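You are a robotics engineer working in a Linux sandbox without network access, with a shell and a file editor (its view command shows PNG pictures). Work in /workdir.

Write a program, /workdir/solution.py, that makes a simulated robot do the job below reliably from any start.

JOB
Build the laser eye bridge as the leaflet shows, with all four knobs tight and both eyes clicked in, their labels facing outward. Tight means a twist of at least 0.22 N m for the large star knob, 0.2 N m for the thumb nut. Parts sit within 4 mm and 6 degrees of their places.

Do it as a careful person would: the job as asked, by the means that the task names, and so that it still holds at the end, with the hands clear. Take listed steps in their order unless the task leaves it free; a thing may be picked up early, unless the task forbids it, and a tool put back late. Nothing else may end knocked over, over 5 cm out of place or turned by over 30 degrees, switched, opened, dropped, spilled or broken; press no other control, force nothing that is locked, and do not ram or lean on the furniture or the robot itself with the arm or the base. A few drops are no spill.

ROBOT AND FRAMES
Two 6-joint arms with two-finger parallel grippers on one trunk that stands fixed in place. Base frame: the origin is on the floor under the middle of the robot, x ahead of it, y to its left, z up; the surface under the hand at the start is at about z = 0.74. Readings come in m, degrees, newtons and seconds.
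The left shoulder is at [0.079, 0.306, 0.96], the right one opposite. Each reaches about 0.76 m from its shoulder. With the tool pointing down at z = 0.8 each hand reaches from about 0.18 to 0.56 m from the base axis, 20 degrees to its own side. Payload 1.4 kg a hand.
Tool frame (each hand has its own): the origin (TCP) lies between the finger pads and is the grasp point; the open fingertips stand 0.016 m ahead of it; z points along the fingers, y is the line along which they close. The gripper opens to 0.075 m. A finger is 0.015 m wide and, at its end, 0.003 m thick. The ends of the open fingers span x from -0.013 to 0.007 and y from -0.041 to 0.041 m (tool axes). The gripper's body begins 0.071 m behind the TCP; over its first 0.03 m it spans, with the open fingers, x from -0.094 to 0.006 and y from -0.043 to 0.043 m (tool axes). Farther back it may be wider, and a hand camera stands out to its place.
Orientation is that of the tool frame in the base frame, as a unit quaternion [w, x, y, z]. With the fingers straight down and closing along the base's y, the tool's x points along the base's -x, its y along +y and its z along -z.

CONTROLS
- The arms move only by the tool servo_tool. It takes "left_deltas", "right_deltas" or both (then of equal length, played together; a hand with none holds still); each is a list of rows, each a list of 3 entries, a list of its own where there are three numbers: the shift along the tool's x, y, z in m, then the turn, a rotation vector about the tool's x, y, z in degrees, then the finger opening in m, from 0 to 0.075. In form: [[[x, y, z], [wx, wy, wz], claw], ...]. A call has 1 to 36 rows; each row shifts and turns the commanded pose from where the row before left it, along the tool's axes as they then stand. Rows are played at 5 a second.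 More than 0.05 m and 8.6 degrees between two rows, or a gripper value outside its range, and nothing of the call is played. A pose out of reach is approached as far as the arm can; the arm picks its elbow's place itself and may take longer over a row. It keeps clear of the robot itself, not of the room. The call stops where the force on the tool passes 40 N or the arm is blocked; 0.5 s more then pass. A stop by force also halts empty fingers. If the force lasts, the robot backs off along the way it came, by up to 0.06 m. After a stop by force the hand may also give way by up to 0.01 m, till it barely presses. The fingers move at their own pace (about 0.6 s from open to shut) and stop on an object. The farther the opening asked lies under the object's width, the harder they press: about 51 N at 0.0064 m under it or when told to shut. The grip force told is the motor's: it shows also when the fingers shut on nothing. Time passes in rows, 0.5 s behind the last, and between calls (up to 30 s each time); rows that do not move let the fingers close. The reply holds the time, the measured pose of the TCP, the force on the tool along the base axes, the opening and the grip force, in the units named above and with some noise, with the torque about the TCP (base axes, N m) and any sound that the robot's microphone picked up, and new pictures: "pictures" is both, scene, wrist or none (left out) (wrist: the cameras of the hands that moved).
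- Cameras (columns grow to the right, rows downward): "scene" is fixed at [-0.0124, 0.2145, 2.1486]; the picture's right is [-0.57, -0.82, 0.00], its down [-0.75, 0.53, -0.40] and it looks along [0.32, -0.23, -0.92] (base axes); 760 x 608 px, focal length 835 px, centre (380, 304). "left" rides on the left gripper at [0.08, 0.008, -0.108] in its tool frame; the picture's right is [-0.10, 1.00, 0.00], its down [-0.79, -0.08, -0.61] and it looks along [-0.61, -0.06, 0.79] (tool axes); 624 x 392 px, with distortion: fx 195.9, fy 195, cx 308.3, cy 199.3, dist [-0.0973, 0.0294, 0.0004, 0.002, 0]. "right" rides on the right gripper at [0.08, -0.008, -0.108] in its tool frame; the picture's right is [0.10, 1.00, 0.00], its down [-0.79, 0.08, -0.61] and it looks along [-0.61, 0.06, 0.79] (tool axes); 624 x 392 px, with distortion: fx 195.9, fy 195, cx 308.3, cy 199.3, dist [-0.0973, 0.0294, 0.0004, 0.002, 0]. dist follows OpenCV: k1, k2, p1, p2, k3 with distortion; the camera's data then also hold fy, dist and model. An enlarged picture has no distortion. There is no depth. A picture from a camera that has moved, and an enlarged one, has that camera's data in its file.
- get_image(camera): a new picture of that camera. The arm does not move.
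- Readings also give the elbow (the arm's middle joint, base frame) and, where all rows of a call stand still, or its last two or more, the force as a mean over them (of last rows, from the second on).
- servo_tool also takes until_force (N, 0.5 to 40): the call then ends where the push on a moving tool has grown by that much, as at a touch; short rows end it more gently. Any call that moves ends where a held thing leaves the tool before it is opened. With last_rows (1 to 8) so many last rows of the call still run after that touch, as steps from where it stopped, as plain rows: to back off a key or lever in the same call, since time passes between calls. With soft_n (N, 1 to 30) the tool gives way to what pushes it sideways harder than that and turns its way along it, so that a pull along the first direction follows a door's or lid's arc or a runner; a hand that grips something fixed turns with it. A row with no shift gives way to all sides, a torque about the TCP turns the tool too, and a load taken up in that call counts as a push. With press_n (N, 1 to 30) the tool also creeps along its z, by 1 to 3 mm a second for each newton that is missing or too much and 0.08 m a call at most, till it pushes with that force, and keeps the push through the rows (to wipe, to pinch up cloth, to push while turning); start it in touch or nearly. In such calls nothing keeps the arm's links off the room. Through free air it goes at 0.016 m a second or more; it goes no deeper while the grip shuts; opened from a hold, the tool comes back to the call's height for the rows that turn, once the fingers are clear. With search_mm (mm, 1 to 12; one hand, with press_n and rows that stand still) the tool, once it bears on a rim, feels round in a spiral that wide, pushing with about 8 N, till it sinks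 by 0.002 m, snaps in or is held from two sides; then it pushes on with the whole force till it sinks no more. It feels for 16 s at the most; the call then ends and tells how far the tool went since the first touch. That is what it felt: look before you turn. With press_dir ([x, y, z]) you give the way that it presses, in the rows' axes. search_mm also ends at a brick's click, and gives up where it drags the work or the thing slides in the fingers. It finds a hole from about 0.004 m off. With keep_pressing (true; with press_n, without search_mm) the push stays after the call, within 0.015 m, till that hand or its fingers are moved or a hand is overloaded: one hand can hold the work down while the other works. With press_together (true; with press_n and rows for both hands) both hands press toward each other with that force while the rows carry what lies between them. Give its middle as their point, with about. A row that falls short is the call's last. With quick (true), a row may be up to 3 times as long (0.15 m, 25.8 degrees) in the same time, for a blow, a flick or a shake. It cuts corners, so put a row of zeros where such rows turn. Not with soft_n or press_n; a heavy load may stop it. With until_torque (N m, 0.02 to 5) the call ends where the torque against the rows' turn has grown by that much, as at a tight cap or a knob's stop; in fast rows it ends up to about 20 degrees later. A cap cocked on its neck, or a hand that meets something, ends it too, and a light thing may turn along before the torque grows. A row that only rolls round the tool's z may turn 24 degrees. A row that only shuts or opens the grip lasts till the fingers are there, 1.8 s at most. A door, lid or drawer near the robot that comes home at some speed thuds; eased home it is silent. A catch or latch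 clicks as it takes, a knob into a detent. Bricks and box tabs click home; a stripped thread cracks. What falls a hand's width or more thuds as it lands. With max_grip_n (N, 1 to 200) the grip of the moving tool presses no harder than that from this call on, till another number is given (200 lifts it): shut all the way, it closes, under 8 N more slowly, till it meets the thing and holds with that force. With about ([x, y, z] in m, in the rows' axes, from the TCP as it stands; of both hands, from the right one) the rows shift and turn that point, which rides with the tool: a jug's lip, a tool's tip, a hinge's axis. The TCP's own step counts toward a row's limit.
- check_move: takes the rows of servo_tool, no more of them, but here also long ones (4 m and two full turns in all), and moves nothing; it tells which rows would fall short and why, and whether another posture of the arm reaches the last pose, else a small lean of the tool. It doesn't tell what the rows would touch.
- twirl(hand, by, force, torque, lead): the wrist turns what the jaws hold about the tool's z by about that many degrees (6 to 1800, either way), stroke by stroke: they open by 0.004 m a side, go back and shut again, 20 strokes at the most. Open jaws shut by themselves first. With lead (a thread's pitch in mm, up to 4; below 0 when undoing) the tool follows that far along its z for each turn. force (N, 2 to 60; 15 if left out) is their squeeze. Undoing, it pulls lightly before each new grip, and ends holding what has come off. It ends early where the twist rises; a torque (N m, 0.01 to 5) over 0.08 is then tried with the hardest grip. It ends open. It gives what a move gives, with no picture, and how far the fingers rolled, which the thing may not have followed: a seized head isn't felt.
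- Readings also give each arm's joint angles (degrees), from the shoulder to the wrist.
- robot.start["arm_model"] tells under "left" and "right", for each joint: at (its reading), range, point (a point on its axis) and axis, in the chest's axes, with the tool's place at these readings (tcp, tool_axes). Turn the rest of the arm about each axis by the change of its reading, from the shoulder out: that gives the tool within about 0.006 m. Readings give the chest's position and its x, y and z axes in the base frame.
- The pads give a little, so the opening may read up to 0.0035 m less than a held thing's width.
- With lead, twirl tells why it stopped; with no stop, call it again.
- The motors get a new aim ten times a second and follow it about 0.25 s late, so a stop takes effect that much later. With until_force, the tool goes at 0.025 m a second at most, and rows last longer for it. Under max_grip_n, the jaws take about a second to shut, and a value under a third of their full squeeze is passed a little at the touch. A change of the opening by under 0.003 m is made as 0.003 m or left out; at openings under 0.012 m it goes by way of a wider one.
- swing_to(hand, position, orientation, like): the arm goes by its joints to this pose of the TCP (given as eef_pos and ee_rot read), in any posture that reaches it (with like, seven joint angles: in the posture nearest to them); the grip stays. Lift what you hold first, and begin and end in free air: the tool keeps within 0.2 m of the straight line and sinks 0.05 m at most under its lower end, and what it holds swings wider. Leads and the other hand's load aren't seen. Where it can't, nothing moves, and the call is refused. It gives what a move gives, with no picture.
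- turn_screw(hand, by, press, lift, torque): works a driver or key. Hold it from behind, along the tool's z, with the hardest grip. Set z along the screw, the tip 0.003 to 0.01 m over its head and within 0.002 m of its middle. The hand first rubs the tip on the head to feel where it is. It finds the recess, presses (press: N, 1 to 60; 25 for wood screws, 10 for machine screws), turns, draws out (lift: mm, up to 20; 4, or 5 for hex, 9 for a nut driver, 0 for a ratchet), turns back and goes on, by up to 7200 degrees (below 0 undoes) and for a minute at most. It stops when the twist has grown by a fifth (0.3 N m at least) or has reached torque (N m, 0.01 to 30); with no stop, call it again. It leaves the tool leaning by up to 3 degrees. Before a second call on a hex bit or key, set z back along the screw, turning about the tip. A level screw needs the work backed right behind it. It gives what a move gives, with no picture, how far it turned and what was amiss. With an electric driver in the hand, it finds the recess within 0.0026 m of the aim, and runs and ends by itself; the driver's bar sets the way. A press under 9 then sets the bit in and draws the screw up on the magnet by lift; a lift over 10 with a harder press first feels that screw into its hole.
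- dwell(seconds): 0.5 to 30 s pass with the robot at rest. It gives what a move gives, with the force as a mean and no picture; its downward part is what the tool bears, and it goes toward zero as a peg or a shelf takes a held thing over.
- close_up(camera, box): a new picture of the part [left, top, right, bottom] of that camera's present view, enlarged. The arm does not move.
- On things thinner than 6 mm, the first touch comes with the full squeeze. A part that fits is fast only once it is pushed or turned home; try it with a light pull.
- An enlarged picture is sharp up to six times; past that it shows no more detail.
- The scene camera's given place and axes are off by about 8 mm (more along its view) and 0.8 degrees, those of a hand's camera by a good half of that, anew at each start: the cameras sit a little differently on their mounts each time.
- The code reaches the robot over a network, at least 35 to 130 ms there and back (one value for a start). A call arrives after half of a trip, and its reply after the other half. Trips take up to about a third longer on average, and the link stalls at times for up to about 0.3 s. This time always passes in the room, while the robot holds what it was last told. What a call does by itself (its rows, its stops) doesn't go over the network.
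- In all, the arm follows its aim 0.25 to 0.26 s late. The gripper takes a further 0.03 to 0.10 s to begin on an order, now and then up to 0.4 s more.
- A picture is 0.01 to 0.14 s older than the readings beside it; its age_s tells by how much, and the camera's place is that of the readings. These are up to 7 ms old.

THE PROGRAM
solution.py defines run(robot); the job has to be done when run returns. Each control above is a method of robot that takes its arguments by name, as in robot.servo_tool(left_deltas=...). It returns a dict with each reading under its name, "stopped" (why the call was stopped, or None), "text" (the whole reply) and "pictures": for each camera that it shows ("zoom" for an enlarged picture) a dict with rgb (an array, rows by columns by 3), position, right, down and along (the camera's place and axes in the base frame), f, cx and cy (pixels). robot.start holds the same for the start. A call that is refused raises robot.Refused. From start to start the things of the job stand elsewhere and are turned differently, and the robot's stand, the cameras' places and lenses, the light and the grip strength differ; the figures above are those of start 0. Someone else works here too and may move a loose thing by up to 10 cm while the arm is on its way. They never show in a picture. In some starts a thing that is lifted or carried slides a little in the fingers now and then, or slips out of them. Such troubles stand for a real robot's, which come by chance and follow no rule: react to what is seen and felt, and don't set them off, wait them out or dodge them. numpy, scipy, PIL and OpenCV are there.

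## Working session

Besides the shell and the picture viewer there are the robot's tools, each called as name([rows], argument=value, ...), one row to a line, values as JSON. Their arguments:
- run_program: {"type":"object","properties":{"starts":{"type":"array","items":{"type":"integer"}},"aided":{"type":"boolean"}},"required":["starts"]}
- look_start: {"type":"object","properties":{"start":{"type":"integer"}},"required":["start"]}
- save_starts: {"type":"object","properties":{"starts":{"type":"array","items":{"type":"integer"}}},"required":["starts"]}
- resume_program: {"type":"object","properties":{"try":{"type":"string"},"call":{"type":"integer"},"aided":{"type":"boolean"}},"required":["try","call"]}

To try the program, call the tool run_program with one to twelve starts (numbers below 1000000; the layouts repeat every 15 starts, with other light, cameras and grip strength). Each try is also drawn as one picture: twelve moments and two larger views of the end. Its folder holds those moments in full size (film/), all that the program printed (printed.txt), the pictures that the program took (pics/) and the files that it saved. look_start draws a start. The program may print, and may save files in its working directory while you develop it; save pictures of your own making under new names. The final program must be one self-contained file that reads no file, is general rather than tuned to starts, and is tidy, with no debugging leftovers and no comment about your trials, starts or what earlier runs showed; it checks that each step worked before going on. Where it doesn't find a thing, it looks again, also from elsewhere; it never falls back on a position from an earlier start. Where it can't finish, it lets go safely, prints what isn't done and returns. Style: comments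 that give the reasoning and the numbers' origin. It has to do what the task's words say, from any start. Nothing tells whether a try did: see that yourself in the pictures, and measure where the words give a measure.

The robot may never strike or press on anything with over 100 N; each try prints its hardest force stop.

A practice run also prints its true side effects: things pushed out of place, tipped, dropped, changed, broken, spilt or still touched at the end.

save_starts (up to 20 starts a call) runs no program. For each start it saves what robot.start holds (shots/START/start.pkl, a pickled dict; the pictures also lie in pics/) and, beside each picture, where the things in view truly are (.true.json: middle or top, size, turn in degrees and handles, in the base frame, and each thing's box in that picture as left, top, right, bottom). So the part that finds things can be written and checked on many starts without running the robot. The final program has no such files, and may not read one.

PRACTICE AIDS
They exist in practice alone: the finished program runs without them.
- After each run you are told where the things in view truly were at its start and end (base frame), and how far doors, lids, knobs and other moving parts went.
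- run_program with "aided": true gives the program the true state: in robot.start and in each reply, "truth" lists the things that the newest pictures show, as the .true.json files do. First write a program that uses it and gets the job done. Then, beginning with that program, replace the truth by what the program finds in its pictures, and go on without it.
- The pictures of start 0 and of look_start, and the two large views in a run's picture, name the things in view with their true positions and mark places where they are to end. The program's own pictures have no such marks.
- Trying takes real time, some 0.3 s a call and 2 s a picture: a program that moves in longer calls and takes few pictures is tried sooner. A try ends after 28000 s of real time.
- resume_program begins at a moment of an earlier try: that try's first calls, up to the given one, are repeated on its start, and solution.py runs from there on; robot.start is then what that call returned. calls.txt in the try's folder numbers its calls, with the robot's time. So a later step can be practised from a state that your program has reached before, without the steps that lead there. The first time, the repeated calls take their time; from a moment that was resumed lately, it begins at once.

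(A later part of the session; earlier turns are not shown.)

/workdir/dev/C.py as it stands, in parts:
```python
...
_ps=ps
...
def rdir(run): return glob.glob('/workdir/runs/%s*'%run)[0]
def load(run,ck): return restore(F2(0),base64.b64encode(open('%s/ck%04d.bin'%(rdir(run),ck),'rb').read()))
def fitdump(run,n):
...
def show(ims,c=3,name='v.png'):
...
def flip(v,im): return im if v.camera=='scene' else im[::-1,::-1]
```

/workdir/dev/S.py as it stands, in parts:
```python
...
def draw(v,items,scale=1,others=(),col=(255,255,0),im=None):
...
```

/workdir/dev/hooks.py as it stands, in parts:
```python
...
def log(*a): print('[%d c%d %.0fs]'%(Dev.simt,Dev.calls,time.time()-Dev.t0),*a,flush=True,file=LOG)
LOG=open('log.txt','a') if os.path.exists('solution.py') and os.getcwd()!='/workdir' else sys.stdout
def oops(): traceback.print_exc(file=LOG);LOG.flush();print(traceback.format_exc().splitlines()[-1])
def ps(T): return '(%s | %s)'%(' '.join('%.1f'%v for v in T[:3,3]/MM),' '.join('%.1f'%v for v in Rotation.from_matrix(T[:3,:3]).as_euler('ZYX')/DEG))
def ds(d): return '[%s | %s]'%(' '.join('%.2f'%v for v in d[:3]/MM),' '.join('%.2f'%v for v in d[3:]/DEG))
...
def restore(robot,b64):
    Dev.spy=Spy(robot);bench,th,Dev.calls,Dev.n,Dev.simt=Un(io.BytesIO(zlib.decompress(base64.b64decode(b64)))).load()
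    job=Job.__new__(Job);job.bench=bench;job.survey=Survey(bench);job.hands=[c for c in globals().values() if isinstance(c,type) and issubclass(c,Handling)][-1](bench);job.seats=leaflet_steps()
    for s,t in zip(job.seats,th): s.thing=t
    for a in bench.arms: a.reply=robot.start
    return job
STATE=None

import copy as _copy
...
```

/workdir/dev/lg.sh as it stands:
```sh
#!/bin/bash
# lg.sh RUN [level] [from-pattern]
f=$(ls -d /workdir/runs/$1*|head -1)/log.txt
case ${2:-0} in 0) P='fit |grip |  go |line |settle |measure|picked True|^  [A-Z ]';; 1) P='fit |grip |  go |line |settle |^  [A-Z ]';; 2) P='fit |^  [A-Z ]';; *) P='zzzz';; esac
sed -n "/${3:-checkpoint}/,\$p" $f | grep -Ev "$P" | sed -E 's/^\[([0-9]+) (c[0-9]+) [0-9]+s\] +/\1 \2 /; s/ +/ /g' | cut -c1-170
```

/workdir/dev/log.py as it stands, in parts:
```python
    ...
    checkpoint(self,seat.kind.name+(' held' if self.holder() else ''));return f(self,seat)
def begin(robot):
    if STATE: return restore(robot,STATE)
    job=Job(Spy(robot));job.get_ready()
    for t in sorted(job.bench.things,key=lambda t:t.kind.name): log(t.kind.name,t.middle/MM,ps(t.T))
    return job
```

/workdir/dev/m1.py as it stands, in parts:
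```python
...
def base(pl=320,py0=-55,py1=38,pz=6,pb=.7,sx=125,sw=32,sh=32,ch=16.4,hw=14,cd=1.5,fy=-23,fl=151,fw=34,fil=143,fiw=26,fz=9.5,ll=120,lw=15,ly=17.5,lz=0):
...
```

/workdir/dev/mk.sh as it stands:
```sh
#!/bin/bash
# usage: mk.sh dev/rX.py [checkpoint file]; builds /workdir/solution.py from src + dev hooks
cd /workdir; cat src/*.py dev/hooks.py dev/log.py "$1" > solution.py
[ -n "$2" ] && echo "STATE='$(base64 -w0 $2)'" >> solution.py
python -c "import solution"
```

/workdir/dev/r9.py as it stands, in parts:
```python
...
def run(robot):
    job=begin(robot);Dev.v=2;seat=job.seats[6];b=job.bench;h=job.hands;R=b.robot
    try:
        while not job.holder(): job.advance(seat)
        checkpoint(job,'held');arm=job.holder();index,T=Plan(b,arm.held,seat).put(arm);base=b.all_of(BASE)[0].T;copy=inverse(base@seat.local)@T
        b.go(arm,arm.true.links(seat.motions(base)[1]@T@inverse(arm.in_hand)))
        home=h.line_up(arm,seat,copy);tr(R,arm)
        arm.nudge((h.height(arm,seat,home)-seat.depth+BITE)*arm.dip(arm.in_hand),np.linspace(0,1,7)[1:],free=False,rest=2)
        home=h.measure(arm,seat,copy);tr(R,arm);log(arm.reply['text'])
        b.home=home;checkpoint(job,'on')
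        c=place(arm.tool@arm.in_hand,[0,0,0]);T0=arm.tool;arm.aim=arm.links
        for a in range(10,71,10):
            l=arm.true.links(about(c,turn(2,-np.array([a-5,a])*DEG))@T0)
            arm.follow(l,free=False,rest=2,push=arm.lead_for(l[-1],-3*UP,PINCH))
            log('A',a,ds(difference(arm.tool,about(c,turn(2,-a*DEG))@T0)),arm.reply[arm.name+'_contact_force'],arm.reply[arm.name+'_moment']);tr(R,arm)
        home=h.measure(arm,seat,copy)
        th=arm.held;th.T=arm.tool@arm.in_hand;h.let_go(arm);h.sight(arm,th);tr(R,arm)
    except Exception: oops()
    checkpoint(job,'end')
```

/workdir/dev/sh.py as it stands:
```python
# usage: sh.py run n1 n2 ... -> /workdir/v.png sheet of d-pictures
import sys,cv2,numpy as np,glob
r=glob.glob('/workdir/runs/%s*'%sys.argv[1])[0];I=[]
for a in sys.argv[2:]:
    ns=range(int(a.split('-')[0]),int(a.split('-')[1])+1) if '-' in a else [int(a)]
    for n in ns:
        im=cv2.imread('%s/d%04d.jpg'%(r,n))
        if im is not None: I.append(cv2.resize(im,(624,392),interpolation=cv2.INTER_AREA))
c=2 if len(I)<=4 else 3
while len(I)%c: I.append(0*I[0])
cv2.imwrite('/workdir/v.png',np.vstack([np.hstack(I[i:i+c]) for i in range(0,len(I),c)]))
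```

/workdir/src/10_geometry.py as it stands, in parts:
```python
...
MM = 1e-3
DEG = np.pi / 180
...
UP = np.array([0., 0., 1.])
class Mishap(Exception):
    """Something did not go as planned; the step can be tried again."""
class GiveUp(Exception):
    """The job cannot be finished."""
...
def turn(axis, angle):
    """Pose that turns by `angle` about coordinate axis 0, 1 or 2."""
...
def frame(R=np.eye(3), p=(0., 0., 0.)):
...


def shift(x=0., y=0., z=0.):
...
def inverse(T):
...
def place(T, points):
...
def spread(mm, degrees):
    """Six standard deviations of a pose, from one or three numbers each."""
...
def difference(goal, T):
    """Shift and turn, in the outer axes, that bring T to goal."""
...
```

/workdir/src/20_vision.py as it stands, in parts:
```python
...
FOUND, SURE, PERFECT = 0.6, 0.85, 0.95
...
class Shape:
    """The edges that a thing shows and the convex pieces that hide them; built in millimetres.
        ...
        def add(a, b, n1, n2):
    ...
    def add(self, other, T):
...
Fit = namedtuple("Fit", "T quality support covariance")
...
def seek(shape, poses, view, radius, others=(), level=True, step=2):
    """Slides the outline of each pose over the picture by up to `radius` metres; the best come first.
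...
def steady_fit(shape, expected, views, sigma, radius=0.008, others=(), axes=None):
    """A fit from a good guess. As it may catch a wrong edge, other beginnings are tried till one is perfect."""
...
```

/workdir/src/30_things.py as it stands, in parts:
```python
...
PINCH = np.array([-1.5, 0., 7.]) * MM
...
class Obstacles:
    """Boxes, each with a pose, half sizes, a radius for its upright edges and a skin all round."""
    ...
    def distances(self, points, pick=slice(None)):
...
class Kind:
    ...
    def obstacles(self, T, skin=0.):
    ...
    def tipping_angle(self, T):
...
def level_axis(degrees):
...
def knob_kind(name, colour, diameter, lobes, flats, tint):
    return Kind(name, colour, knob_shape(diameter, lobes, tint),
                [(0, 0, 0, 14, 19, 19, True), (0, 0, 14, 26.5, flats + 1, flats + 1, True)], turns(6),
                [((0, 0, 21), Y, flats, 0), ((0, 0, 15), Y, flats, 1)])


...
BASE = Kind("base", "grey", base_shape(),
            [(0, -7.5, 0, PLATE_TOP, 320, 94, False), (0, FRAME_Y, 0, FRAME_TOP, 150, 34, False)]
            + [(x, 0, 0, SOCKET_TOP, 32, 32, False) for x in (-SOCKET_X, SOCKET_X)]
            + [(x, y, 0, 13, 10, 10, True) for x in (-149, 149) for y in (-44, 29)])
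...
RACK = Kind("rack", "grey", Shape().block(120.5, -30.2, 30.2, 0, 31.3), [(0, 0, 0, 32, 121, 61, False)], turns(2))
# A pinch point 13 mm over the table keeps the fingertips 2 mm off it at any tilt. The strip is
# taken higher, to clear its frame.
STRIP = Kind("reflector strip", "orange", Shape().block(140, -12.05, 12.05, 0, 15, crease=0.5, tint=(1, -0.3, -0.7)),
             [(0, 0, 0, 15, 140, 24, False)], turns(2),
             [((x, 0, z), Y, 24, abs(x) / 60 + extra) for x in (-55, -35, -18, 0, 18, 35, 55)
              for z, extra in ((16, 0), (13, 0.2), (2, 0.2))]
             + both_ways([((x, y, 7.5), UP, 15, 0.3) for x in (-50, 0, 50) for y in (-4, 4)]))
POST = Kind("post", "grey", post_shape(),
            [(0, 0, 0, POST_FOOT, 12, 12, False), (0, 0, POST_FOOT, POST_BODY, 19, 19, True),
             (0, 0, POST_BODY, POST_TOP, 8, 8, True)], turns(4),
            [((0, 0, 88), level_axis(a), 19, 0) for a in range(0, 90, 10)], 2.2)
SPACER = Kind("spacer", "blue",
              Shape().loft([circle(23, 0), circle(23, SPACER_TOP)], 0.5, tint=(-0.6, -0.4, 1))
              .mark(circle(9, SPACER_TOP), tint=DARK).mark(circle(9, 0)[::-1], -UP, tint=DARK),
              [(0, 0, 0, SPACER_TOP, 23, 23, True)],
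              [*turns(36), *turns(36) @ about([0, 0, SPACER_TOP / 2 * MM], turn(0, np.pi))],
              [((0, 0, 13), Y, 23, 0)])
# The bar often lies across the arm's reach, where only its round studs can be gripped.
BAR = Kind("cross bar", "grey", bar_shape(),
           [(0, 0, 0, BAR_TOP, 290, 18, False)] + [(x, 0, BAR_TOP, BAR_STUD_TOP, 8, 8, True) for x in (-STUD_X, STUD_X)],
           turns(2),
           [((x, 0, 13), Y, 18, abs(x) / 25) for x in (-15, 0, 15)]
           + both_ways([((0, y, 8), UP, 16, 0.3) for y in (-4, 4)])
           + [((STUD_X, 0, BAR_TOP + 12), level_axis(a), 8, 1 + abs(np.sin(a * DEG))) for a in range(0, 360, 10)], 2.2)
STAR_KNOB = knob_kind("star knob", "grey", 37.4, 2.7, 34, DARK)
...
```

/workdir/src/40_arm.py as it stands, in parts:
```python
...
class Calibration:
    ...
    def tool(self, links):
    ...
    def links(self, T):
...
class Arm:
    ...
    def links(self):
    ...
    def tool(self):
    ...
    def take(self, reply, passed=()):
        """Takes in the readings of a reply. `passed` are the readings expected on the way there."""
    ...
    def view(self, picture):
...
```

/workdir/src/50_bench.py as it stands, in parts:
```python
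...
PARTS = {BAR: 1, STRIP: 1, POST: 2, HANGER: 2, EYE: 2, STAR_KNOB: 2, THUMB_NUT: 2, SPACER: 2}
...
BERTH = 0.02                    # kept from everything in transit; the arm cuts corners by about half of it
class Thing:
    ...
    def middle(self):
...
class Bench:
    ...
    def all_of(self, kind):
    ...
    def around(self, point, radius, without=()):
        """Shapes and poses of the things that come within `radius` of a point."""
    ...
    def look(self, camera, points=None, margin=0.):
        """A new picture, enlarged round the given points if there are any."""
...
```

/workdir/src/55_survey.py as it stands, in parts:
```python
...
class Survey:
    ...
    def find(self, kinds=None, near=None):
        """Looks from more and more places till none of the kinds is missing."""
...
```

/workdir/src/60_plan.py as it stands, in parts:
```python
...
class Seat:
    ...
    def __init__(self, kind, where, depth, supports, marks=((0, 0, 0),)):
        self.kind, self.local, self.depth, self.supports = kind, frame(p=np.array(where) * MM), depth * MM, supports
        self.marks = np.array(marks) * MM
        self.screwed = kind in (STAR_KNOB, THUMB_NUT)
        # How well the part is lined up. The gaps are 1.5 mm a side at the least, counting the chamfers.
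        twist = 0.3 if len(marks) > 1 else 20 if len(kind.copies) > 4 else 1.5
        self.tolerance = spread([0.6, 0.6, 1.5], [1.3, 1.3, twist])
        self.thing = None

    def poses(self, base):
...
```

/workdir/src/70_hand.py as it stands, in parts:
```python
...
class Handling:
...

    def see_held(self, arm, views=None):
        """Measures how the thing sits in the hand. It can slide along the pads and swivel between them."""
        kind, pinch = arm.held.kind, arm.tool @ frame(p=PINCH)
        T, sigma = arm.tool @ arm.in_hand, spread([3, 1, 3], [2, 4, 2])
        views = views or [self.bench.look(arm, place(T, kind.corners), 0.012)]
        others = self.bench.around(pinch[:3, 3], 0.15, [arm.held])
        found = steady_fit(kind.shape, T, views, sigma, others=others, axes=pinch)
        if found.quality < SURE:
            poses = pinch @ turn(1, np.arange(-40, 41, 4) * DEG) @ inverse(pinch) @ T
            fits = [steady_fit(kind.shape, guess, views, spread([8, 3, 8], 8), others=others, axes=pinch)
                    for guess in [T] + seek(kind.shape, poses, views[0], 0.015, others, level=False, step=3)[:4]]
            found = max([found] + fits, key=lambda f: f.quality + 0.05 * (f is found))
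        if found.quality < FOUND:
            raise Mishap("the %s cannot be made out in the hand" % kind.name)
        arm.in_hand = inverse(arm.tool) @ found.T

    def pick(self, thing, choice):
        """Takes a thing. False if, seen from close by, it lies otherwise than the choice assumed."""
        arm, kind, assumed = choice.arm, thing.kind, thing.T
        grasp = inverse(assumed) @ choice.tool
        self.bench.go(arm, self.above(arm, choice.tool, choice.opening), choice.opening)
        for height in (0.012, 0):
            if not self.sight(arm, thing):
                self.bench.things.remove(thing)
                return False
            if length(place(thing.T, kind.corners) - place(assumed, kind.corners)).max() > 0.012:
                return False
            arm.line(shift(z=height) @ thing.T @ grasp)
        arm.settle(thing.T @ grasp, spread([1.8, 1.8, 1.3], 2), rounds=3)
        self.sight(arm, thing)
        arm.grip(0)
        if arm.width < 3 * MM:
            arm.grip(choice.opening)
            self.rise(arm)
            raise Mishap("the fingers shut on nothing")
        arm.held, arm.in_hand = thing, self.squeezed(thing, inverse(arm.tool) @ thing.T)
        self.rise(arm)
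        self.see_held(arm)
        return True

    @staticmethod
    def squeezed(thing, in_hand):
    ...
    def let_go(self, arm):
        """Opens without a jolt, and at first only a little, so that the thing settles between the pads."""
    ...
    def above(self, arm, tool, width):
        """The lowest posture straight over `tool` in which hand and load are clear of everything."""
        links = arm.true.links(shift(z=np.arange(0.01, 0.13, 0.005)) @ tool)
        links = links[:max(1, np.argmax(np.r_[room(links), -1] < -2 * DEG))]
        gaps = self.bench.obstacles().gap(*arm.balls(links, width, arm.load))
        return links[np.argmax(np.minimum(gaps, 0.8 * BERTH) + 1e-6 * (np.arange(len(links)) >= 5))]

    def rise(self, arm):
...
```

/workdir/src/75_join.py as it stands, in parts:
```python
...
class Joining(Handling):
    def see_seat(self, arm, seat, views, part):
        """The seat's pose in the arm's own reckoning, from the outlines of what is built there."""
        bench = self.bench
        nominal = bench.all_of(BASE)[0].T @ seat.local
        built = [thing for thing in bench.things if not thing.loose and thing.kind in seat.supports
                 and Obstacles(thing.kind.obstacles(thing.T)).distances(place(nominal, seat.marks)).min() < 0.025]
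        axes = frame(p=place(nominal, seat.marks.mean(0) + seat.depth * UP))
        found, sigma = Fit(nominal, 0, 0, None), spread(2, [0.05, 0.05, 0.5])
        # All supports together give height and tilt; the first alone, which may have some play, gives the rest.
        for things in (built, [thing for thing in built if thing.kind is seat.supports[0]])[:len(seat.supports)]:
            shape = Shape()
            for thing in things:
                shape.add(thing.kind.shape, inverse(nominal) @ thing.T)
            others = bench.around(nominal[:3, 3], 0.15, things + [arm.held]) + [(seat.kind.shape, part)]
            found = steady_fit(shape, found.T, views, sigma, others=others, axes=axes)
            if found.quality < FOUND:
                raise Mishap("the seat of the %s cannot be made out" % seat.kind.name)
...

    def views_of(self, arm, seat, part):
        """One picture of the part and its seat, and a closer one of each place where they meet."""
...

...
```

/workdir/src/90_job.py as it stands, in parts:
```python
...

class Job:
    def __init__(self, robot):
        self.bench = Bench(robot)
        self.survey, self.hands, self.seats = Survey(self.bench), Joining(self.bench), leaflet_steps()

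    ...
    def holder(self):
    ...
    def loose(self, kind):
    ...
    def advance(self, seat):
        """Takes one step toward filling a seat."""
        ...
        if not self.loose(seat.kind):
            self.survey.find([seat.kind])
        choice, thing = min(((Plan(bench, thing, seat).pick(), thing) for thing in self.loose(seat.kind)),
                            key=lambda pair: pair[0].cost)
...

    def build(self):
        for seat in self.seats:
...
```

View /workdir/v.png

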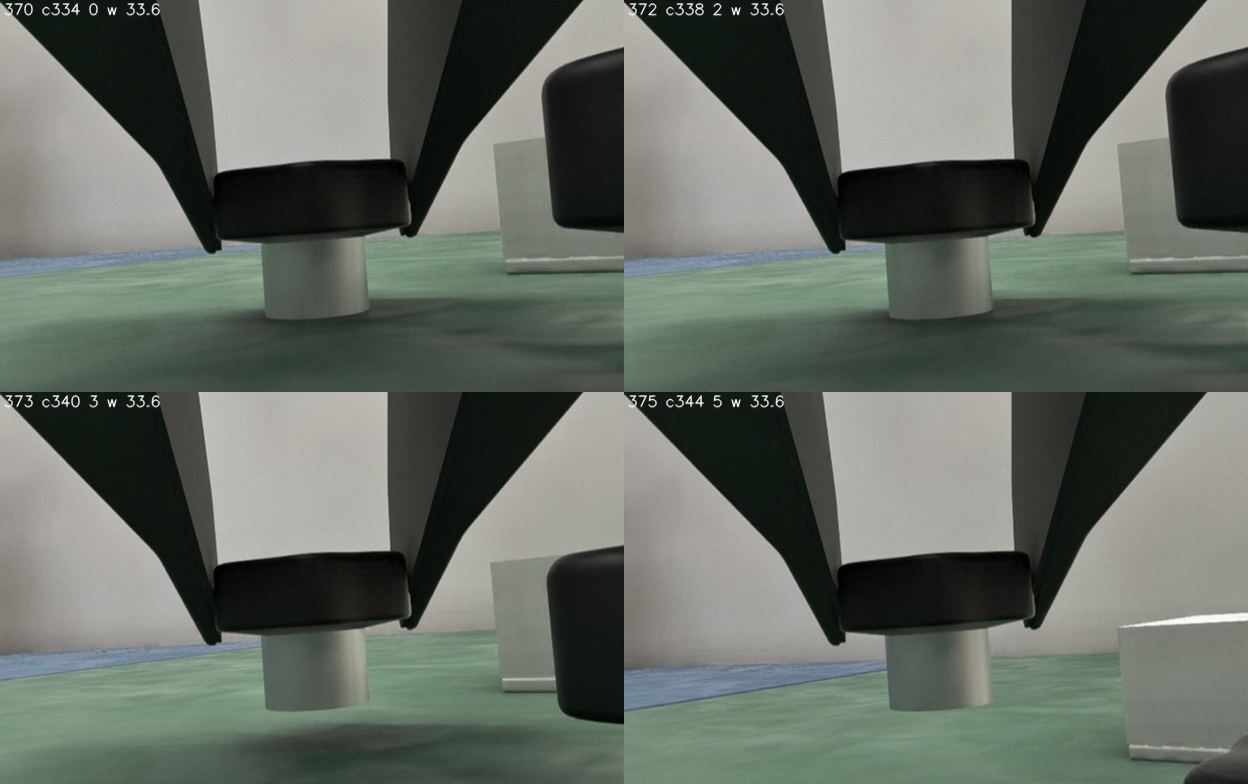

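```bash
cd /workdir; python - <<'E'
p='src/70_hand.py';s=open(p).read()
i=s.index('    def see_held(');j=s.index('    def pick(')
s=s[:i]+'''    def see_held(self, arm, views=None):
        """Measures how the thing sits in the hand. It can slide along the pads and swivel between them."""
        kind, pinch = arm.held.kind, arm.tool @ frame(p=PINCH)
        T = arm.tool @ arm.in_hand
        views = views or [self.bench.look(arm, place(T, kind.corners), 0.012)]
        others = self.bench.around(pinch[:3, 3], 0.15, [arm.held])
        found = steady_fit(kind.shape, T, views, spread([3, 1, 3], [2, 4, 2]), others=others, axes=pinch)
        if found.quality < 0.72:
            views = [self.bench.look(arm, place(T, kind.corners), 0.05)] + views
            swivels = pinch @ turn(1, np.arange(-48, 49, 6) * DEG) @ inverse(pinch)
            poses = (shift(z=-np.arange(0, kind.radius, 0.012))[:, None] @ swivels @ T).reshape(-1, 4, 4)
            fits = [steady_fit(kind.shape, guess, views, spread([8, 3, 8], 8), others=others, axes=pinch)
                    for guess in [T, arm.held.T] + seek(kind.shape, poses, views[0], 0.012, others, level=False)[:5]]
            fits = [each for each in fits if Obstacles(kind.obstacles(each.T)).distances(pinch[:3, 3]).min() < 0.012]
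            found = max([found] + fits, key=lambda each: each.quality + 0.05 * (each is found))
        if found.quality < FOUND:
            raise Mishap("the %s cannot be made out in the hand" % kind.name)
        arm.in_hand = inverse(arm.tool) @ found.T

'''+s[j:]
s=s.replace('''        self.rise(arm)
        self.see_held(arm)
        return True
''','''        self.rise(arm)
        self.see_held(arm)
        if place(arm.tool @ arm.in_hand, kind.middle)[2] < thing.middle[2] + 4 * MM:
            self.let_go(arm)
            self.rise(arm)
            raise Mishap("the %s has slid through the fingers" % kind.name)
        return True
''')
s=s.replace('''        return links[np.argmax(np.minimum(gaps, 0.8 * BERTH) + 1e-6 * (np.arange(len(links)) >= 5))]''','''        return links[np.argmax(np.minimum(gaps, 0.8 * BERTH) + 1e-6 * (np.arange(len(links)) >= 4))]''')
open(p,'w').write(s)

p='src/30_things.py';s=open(p).read()
s=s.replace('''                [((0, 0, 21), Y, flats, 0), ((0, 0, 15), Y, flats, 1)])''','''                [((0, 0, 21), Y, flats, 0), ((0, 0, 15), Y, flats, 1), ((0, 0, 20), X, diameter, 1.5),
                 ((0, 4, 20), X, diameter, 1.7), ((0, -4, 20), X, diameter, 1.7)])''')
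s=s.replace('''            [((0, 0, 88), level_axis(a), 19, 0) for a in range(0, 90, 10)], 2.2)''','''            [(88 * UP + off * level_axis(a + 90), level_axis(a), 19, abs(off) / 4)
             for a in range(0, 90, 10) for off in (0, -4, 4)], 2.2)''')
s=s.replace('''              [((0, 0, 13), Y, 23, 0)])''','''              [((0, 0, 13), Y, 23, 0), ((-3, 0, 11), Y, 23, 0.7), ((3, 0, 11), Y, 23, 0.7)])''')
s=s.replace('''# A pinch point 13 mm over the table keeps the fingertips 2 mm off it at any tilt. The strip is
# taken higher, to clear its frame.''','''# A pinch point 13 mm over the table keeps the fingertips 2 mm off it at any tilt. The strip is
# taken higher, to clear its frame. Grips off a round part's axis are for when it has fallen over.''')
open(p,'w').write(s)

p='src/90_job.py';s=open(p).read()
i=s.index('    def build(')
s=s[:i]+'''    def recover(self):
        """After a mishap: notes what has left the hands, and draws them back from whatever they touch."""
        bench = self.bench
        reply = bench.robot.dwell(seconds=1)
        for arm in bench.arms:
            arm.take(reply)
            if arm.held and arm.width < 3 * MM:
                self.last_seen = place(arm.tool @ arm.in_hand, arm.held.kind.middle)
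                bench.things.remove(arm.held)
                arm.held = None
            if np.abs(arm.links - arm.home).max() > 5 * DEG:
                self.hands.rise(arm)

    def build(self):
        for seat in self.seats:
            while not seat.thing:
                try:
                    self.advance(seat)
                except Mishap as mishap:
                    print("%s; trying again." % mishap)
                    seat.failures += 1
                    if seat.failures > 8:
                        raise GiveUp("the %s cannot be put in its place" % seat.kind.name)
                    self.recover()
'''
s=s.replace("self.survey.find([seat.kind])\n","self.survey.find([seat.kind], self.last_seen)\n        if not self.loose(seat.kind):\n            raise GiveUp(\"the %s is nowhere to be seen\" % seat.kind.name)\n")
s=s.replace("class Job:\n","class Job:\n    last_seen = None\n\n")
open(p,'w').write(s)
p='src/60_plan.py';s=open(p).read()
s=s.replace("        self.thing = None\n","        self.thing, self.failures = None, 0\n")
open(p,'w').write(s)
p='dev/log.py';s=open(p).read()
s=s.replace("def begin(robot):","_print=print\ndef print(*a,**k):\n    if 'file' in k: _print(*a,**k)\n    else: log('PRINT',*a)\ndef begin(robot):")
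open(p,'w').write(s)
p='dev/hooks.py';s=open(p).read()
s=s.replace("print(traceback.format_exc().splitlines()[-1])","sys.stdout.write(traceback.format_exc().splitlines()[-1]+'\\n')")
open(p,'w').write(s)
p='dev/r9.py';s=open(p).read()
s=s.replace("        while not job.holder(): job.advance(seat)\n","""        while not job.holder():
            try: job.advance(seat)
            except Mishap as m: log(m);job.recover()
""")
open(p,'w').write(s)
E
sed -i "s/P='zzzz'/P='^  [A-Z ]'/" dev/lg.sh
python - <<'E'
exec(open('/workdir/dev/S.py').read())
for k in PARTS: print(k.name,len(k.grasps),[('%.0f/%.0f'%(np.arccos(T[2,2])/DEG,k.tipping_angle(T)/DEG)) for T in k.rests])
E
dev/mk.sh dev/r9.py runs/021_start2/ck0324.bin
```

```text
cross bar 1269 ['0/47', '90/3', '90/41', '180/11']
reflector strip 1976 ['0/58', '90/6', '90/32', '180/58']
post 1676 ['0/3', '90/15', '90/15', '90/15', '180/2']
hanger 931 ['0/23', '62/40', '90/2', '90/7', '90/5', '90/5', '90/2', '122/25']
laser eye 2304 ['0/16', '90/67', '90/23', '90/67', '90/23', '180/16']
star knob 360 ['0/28', '66/18', '90/6', '180/61']
thumb nut 360 ['0/31', '82/8', '180/45']
spacer 216 ['0/51', '90/15']
```

resume_program(try="021_start2", call=324, aided=true)

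```text
start 2: the program ran to its end; ended at 449 s after 14 calls; force stops 0; side effects: bridge knob is still touched; picture: runs/024_start2/film.png
truly, at the start (base frame, m): cross bar middle [0.675, -0.198, 0.754], turned 86.0 degrees; bridge post middle [0.63, 0.32, 0.823], turned -90.0 degrees; height spacer middle [0.357, 0.082, 0.749], turned -174.0 degrees; sensor hanger middle [0.536, -0.247, 0.769], turned -32.0 degrees; bridge post middle [0.63, 0.26, 0.823], turned -90.0 degrees; height spacer middle [0.604, 0.416, 0.749], turned 30.0 degrees; sensor hanger middle [0.564, -0.13, 0.769], turned 123.0 degrees; reflector strip middle [0.389, -0.473, 0.748], turned 136.0 degrees; large star knob middle [0.486, 0.276, 0.753], turned -149.0 degrees; thumb nut middle [0.432, 0.082, 0.753], turned 0.0 degrees; laser eye middle [0.237, -0.171, 0.748], turned 25.0 degrees; large star knob middle [0.535, 0.358, 0.753], turned -169.0 degrees; thumb nut middle [0.562, 0.231, 0.753], turned 74.0 degrees; laser eye middle [0.356, -0.147, 0.748], turned 157.0 degrees
truly, at the end (base frame, m): cross bar middle [0.505, 0.001, 0.893], turned 90.0 degrees; bridge post middle [0.505, -0.125, 0.827], turned -90.0 degrees; height spacer middle [0.506, -0.125, 0.87], turned 152.0 degrees; sensor hanger middle [0.536, -0.247, 0.769], turned -32.0 degrees; bridge post middle [0.505, 0.125, 0.827], turned -90.0 degrees; height spacer middle [0.506, 0.125, 0.87], turned 1.0 degrees; sensor hanger middle [0.564, -0.13, 0.769], turned 123.0 degrees; reflector strip middle [0.483, 0.0, 0.756], turned -90.0 degrees; large star knob middle [0.486, 0.276, 0.753], turned -149.0 degrees; thumb nut middle [0.432, 0.082, 0.753], turned 0.0 degrees; laser eye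 middle [0.237, -0.171, 0.748], turned 25.0 degrees; large star knob middle [0.499, -0.127, 0.927], turned 127.0 degrees; thumb nut middle [0.562, 0.231, 0.753], turned 74.0 degrees; laser eye middle [0.356, -0.147, 0.748], turned 157.0 degrees; leaflet middle [0.839, 0.109, 0.873], turned -86.0 degrees
<run_path>.Mishap: the seat of the star knob cannot be made out
```

```bash
cd /workdir; dev/lg.sh 024 3 held | tail -12; python dev/sh.py 024 $(ls runs/024_start2/d*.jpg | tail -6 | sed -E 's/.*d0*([0-9]+).jpg/\1/')
```

```text
443 c335 === checkpoint 335 held
448 c336 go left [-50. 44. 67. 18. -24. -18.] err [ 0.14 0.15 -0.5 0.59 -0.12 -0.27] 6s
448 c338 fit star knob q 0.79 n 152 [0.81 -0.06 -0.00 | 0.23 0.07 -0.12] pic 374
448 c338 fit seat q 0.63 n 467 [3.03 3.42 1.99 | 0.00 0.00 0.04] pic 376
448 c338 fit seat q 0.29 n 37 [-0.31 -0.84 0.00 | -0.00 0.00 -0.00] pic 378
Traceback (most recent call last):
<run_path>.Mishap: the seat of the star knob cannot be made out
448 c338 === checkpoint 338 end
```

View /workdir/v.png

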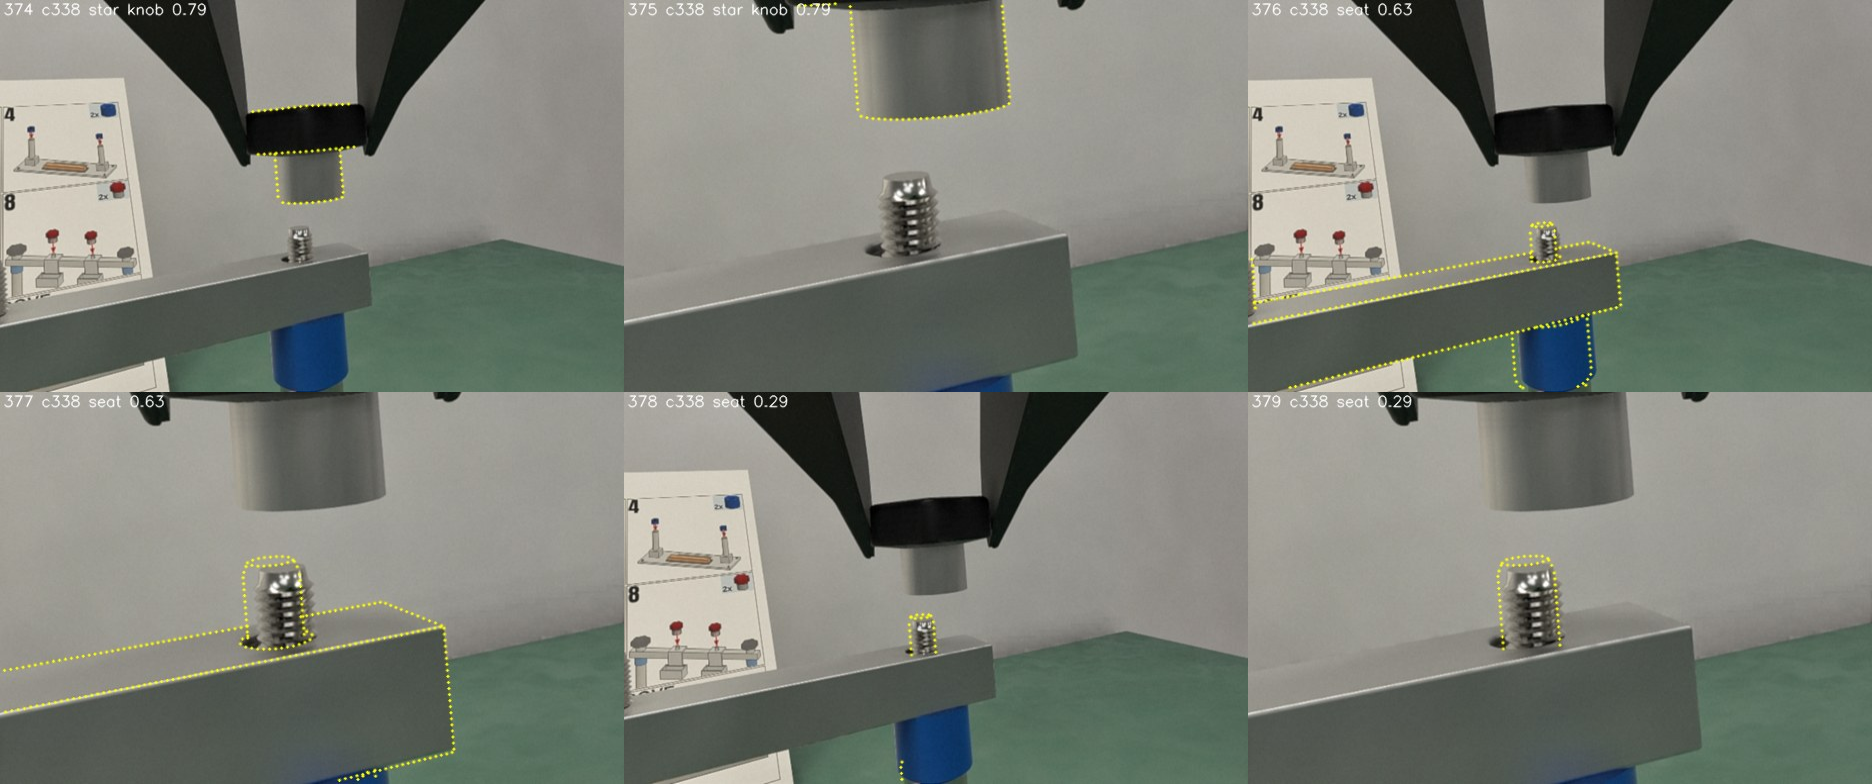

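```bash
cd /workdir; python - <<'E'
p='dev/hooks.py';s=open(p).read()
s=s.replace("    for s,t in zip(job.seats,th): s.thing=t\n","""    for s,t in zip(job.seats,th):
        s.thing=t
        if t is not None and s.kind is not SPACER: t.T[:3,3]=(bench.all_of(BASE)[0].T@s.local)[:3,3]
        elif t is not None: t.T=bench.all_of(BASE)[0].T@s.local
""")
open(p,'w').write(s)
p='src/75_join.py';s=open(p).read()
i=s.index('        found, sigma = Fit(nominal');j=s.index('    def views_of')
s=s[:i]+'''
        def fitted(things, guess, sigma):
            shape = Shape()
            for thing in things:
                shape.add(thing.kind.shape, inverse(nominal) @ thing.T)
            others = bench.around(nominal[:3, 3], 0.15, things + [arm.held]) + [(seat.kind.shape, part)]
            return steady_fit(shape, guess, views, sigma, others=others, axes=axes)

        # The calibration is good to a millimetre or two, and knows the tilt better than any picture.
        found = fitted(built, nominal, spread(1.2, [0.05, 0.05, 0.4]))
        if found.quality < FOUND - 0.15:
            raise Mishap("the seat of the %s cannot be made out" % seat.kind.name)
        if seat.kind is STAR_KNOB:          # the post's stud has play in the bar
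            stud = fitted([thing for thing in built if thing.kind is POST], found.T, spread([0.4, 0.4, 0.1], 0.05))
            found = stud if stud.quality > FOUND - 0.15 else found
        return found.T

'''+s[j:]
open(p,'w').write(s)
E
dev/mk.sh dev/r9.py runs/024_start2/ck0335.bin
```

```text
(no output)
```

resume_program(try="024_start2", call=335, aided=true)

```text
start 2: the program ran to its end; ended at 473 s after 37 calls; force stops 0; side effects: none; picture: runs/025_start2/film.png
truly, at the start (base frame, m): cross bar middle [0.675, -0.198, 0.754], turned 86.0 degrees; bridge post middle [0.63, 0.32, 0.823], turned -90.0 degrees; height spacer middle [0.357, 0.082, 0.749], turned -174.0 degrees; sensor hanger middle [0.536, -0.247, 0.769], turned -32.0 degrees; bridge post middle [0.63, 0.26, 0.823], turned -90.0 degrees; height spacer middle [0.604, 0.416, 0.749], turned 30.0 degrees; sensor hanger middle [0.564, -0.13, 0.769], turned 123.0 degrees; reflector strip middle [0.389, -0.473, 0.748], turned 136.0 degrees; large star knob middle [0.486, 0.276, 0.753], turned -149.0 degrees; thumb nut middle [0.432, 0.082, 0.753], turned 0.0 degrees; laser eye middle [0.237, -0.171, 0.748], turned 25.0 degrees; large star knob middle [0.535, 0.358, 0.753], turned -169.0 degrees; thumb nut middle [0.562, 0.231, 0.753], turned 74.0 degrees; laser eye middle [0.356, -0.147, 0.748], turned 157.0 degrees
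truly, at the end (base frame, m): cross bar middle [0.505, -0.001, 0.894], turned 90.0 degrees; bridge post middle [0.505, -0.125, 0.827], turned -90.0 degrees; height spacer middle [0.505, -0.125, 0.87], turned 152.0 degrees; sensor hanger middle [0.536, -0.247, 0.769], turned -32.0 degrees; bridge post middle [0.505, 0.125, 0.827], turned -90.0 degrees; height spacer middle [0.505, 0.124, 0.87], turned 0.0 degrees; sensor hanger middle [0.564, -0.13, 0.769], turned 123.0 degrees; reflector strip middle [0.483, 0.0, 0.756], turned -90.0 degrees; large star knob middle [0.486, 0.276, 0.753], turned -149.0 degrees; thumb nut middle [0.432, 0.082, 0.753], turned 0.0 degrees; laser eye middle [0.237, -0.171, 0.748], turned 25.0 degrees; large star knob middle [0.505, -0.125, 0.916], turned 61.0 degrees; thumb nut middle [0.562, 0.231, 0.753], turned 74.0 degrees; laser eye middle [0.356, -0.147, 0.748], turned 157.0 degrees; leaflet middle [0.839, 0.109, 0.873], turned -86.0 degrees
```

```bash
cd /workdir; dev/lg.sh 025 3 | tail -0; grep -v '^  ' runs/025_start2/log.txt | sed -E 's/^\[([0-9]+) (c[0-9]+) [0-9]+s\] +/\1 \2 /; s/ +/ /g' | cut -c1-200
```

```text
443 c335 === checkpoint 335 held
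448 c336 go left [-50. 44. 67. 18. -24. -18.] err [ 0.06 -0.09 -0.45 0.17 -0.29 -0.24] 6s
448 c338 fit star knob q 0.81 n 137 [1.09 -0.23 -0.01 | 0.08 -0.12 -0.12] pic 374
448 c338 fit seat q 0.65 n 521 [3.08 3.43 0.64 | 0.00 -0.00 0.01] pic 376
448 c338 fit seat q 0.46 n 45 [-0.23 -0.79 0.02 | -0.00 0.00 -0.00] pic 378
448 c338 measure: part-home [-8.05 -2.84 22.19 | -0.26 -0.41 0.23] depth 9.0 seat-nominal [2.85 2.63 0.67 | 0.00 -0.00 0.01]
450 c339 line err [-0.54 1.13 -1.16 | 0.33 0.22 0.10] F [-1.8, 1.0, 0.3] sag [ 0.1 -0.1 0.26 -0.31 -0.18 0.04]
451 c340 settle [-0.63 1.28 -1.19 | 0.33 0.22 0.10] -> [-0.41 0.31 -0.27 | 0.09 0.21 0.05] True 1
451 c342 fit star knob q 0.80 n 199 [-0.43 0.22 0.01 | 0.05 0.27 -0.23] pic 380
451 c342 fit seat q 0.69 n 563 [1.81 1.36 1.16 | 0.00 0.00 0.03] pic 382
451 c342 fit seat q 0.56 n 51 [-0.33 -0.81 0.02 | -0.00 0.00 -0.00] pic 384
451 c342 measure: part-home [1.42 1.63 13.06 | -0.35 -0.17 -0.39] depth 9.0 seat-nominal [1.48 0.55 1.18 | 0.00 0.00 0.02]
453 c343 settle [-1.23 -1.92 -0.05 | 0.06 -0.08 0.39] -> [-0.04 -0.52 0.64 | 0.21 -0.37 0.81] True 1
453 c345 fit star knob q 0.80 n 198 [-0.01 -0.02 0.02 | -0.00 0.05 -0.13] pic 386
453 c345 fit seat q 0.68 n 587 [1.96 1.25 1.30 | 0.00 0.00 0.02] pic 388
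453 c345 fit seat q 0.50 n 46 [-0.30 -0.79 0.03 | -0.00 0.00 -0.00] pic 390
453 c345 measure: part-home [0.03 0.23 12.51 | -0.54 0.16 -0.99] depth 9.0 seat-nominal [1.66 0.47 1.32 | 0.00 0.00 0.02]
453 c346 TRUTH {'centre': [0.509, -0.126, 0.92], 'yaw': 126.0, 'tilt': 1, 'foot_top_z': [0.907, 0.934]}
456 c349 fit star knob q 0.81 n 206 [0.04 -0.02 -0.01 | 0.01 0.03 -0.14] pic 392
456 c349 fit seat q 0.74 n 567 [2.09 1.26 0.62 | 0.00 0.00 -0.01] pic 394
456 c349 fit seat q 0.39 n 20 [-0.03 -0.05 -0.00 | -0.00 0.00 -0.00] pic 396
456 c349 measure: part-home [-0.16 -0.72 9.58 | -0.35 0.37 -1.14] depth 9.0 seat-nominal [2.09 1.26 0.62 | 0.00 0.00 -0.01]
456 c350 TRUTH {'centre': [0.509, -0.126, 0.917], 'yaw': 127.0, 'tilt': 0, 'foot_top_z': [0.904, 0.931]}
456 c350 time_s: 456.2
left_eef_pos: [0.5037, -0.1227, 0.9303]
left_ee_rot: [0.452, 0.158, 0.874, -0.077]
left_contact_force: [-4.0, 4.5, 0.5]
left_mean force: [-4.26, 4.87, 0.91]
left_moment: [0.03, 0.04, -0.02]
left_width: 0.0339
left_finger_force: 58.2
left_joint angles: [48.6, 45.1, 0.0, 67.2, 16.7, 113.0, 16.9]
left_elbow: [0.197, 0.1451, 1.1459]
right_eef_pos: [0.239, -0.5294, 0.9947]
right_ee_rot: [0.084, 0.382, 0.919, -0.038]
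right_contact_force: [2.0, -1.1, -0.3]
right_mean force: [1.78, -1.28, 0.7]
right_moment: [0.0, 0.02, -0.02]
right_width: 0.0186
right_finger_force: 0.0
right_joint angles: [-51.6, 4.0, 0.0, 96.2, 69.2, 89.2, -6.3]
right_elbow: [0.0838, -0.3302, 1.223]
left joints allow a turn about the tool's z of: [130.0, -100.0]
chest position: [-0.0, -0.0, 0.96]
chest axes: [[1.0, 0.0, 0.0], [0.0, 1.0, 0.0], [0.0, 0.0, 1.0]]
456 c350 === checkpoint 350 on
458 c351 A 10 [-1.13 -0.21 -1.16 | 0.07 -0.00 -0.06] [3.4, -4.0, 3.5] [0.0, 0.01, 0.06]
458 c352 TRUTH {'centre': [0.508, -0.127, 0.917], 'yaw': 117.0, 'tilt': 0, 'foot_top_z': [0.904, 0.931]}
459 c353 A 20 [-0.96 -0.27 -1.08 | 0.14 0.17 -0.14] [3.4, -4.6, 2.7] [0.03, 0.05, 0.04]
459 c354 TRUTH {'centre': [0.508, -0.127, 0.917], 'yaw': 106.0, 'tilt': 0, 'foot_top_z': [0.904, 0.931]}
461 c355 A 30 [-1.41 0.12 -1.44 | -0.20 0.38 -0.22] [-3.8, 2.6, 2.5] [-0.03, -0.01, 0.02]
461 c356 TRUTH {'centre': [0.507, -0.127, 0.917], 'yaw': 96.0, 'tilt': 1, 'foot_top_z': [0.904, 0.931]}
462 c357 A 40 [-1.49 0.44 -1.06 | 0.18 0.16 0.08] [-4.7, 3.1, 2.2] [0.02, 0.0, 0.05]
462 c358 TRUTH {'centre': [0.507, -0.127, 0.917], 'yaw': 87.0, 'tilt': 0, 'foot_top_z': [0.904, 0.931]}
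464 c359 A 50 [-1.44 0.41 -1.18 | 0.26 0.28 0.03] [-5.7, 3.7, 2.9] [-0.03, -0.04, 0.05]
464 c360 TRUTH {'centre': [0.506, -0.127, 0.917], 'yaw': 77.0, 'tilt': 1, 'foot_top_z': [0.904, 0.931]}
465 c361 A 60 [-1.55 0.83 -1.03 | -0.13 0.23 0.16] [-4.3, 3.2, 2.9] [0.0, 0.0, 0.02]
465 c362 TRUTH {'centre': [0.505, -0.127, 0.917], 'yaw': 67.0, 'tilt': 1, 'foot_top_z': [0.904, 0.931]}
466 c363 A 70 [-1.76 1.90 -2.10 | 0.39 0.92 0.33] [-4.8, 3.3, 1.3] [0.01, 0.02, 0.08]
466 c364 TRUTH {'centre': [0.505, -0.126, 0.916], 'yaw': 61.0, 'tilt': 0, 'foot_top_z': [0.902, 0.929]}
466 c366 fit star knob q 0.82 n 215 [0.54 -0.22 -0.44 | 0.08 -1.31 0.13] pic 398
466 c366 fit seat q 0.47 n 230 [-0.71 -0.36 -0.21 | 0.00 0.00 -0.03] pic 400
466 c366 fit seat q 0.74 n 24 [0.01 0.00 -0.00 | -0.00 -0.00 0.00] pic 402
466 c366 measure: part-home [0.58 2.74 7.84 | 0.59 0.56 -70.70] depth 9.0 seat-nominal [-0.71 -0.36 -0.21 | 0.00 0.00 -0.03]
469 c368 grip 37.1 -> 36.6 0.0 moved [-0.04 0.04 -0.10 | 0.02 0.04 0.03]
472 c370 grip 45.6 -> 45.6 0.1 moved [0.11 0.35 -0.45 | 0.03 0.04 0.02]
472 c371 fit star knob q 0.72 n 183 [0.37 -0.53 0.30 | 0.01 -0.00 4.58] pic 404
472 c372 TRUTH {'centre': [0.505, -0.125, 0.916], 'yaw': 61.0, 'tilt': 0, 'foot_top_z': [0.902, 0.929]}
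472 c372 === checkpoint 372 end
```

```bash
cd /workdir; ls runs/025_start2/pics | head -30 | tr '\n' ' '; cat > dev/t19.py <<'E'
exec(open('/workdir/dev/C.py').read())
job=load('025',350);b=job.bench;arm=b.arms[0];base=b.all_of(BASE)[0].T;print(ps(base),'knob',ps(arm.tool@arm.in_hand),'cam',ps(arm.camera_pose))
d=fitdump('025',394);v=d['views'][0]
f=sorted(glob.glob(rdir('025')+'/pics/*left*.png'))[1];j=json.load(open(f[:-4]+'.json'));j['rgb']=cv2.imread(f)[:,:,::-1].copy();w=arm.view(j)
ims=[]
for name,ks in (('all',(BASE,POST,BAR,SPACER,STRIP)),('base',(BASE,STRIP))):
    sh=Shape()
    for t in b.things:
        if not t.loose and t.kind in ks: sh.add(t.kind.shape,inverse(base)@t.T)
    r=steady_fit(sh,base,[w],spread(5,1),axes=w.T);P=frame(p=(0.125,0,.164));print(name,r.quality,ds(difference(r.T@P,base@P)))
    ims.append(flip(w,draw(w,[(sh,r.T)],1)))
ims+= [flip(v,draw(v,[(d['shape'],d['r'])],1,d['k']['others'])) for v in d['views']]
show(ims,2)
for t in b.things:
    if not t.loose and t.kind in (BAR,SPACER,POST) and t.T[1,3]<0.05:
        r=steady_fit(t.kind.shape,t.T,d['views'],spread(5,.05),others=b.around(t.middle,.1,[t])+[(STAR_KNOB.shape,arm.tool@arm.in_hand)]);print(t.kind.name,'%.2f'%r.quality,ds(difference(r.T,t.T)))
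E
python dev/t19.py
```

```text
378_zoom.json 378_zoom.png 380_zoom.json 380_zoom.png 381_zoom.json 381_zoom.png 384_zoom.json 384_zoom.png 385_zoom.json 385_zoom.png 387_zoom.json 387_zoom.png 388_zoom.json 388_zoom.png 389_left.json 389_left.png 391_zoom.json 391_zoom.png 392_zoom.json 392_zoom.png 393_left.json 393_left.png 395_left.json 395_left.png 397_left.json 397_left.png 399_left.json 399_left.png 401_left.json 401_left.png (500.6 3.5 740.0 | -90.1 0.0 0.0) knob (502.3 -121.0 905.2 | -21.3 0.2 -0.5) cam (372.8 -64.6 923.6 | 66.6 -4.1 87.6)
all 0.7772045008783932 [2.53 -0.42 0.37 | 0.07 0.18 0.06]
base 0.6853697937136527 [0.81 -0.08 0.46 | 0.03 -0.09 0.02]
post 0.67 [2.74 -0.57 -0.82 | 0.00 0.00 0.00]
cross bar 0.94 [2.60 0.95 0.51 | -0.00 0.00 0.00]
spacer 0.94 [1.77 -0.30 0.75 | -0.00 0.00 -0.00]
```

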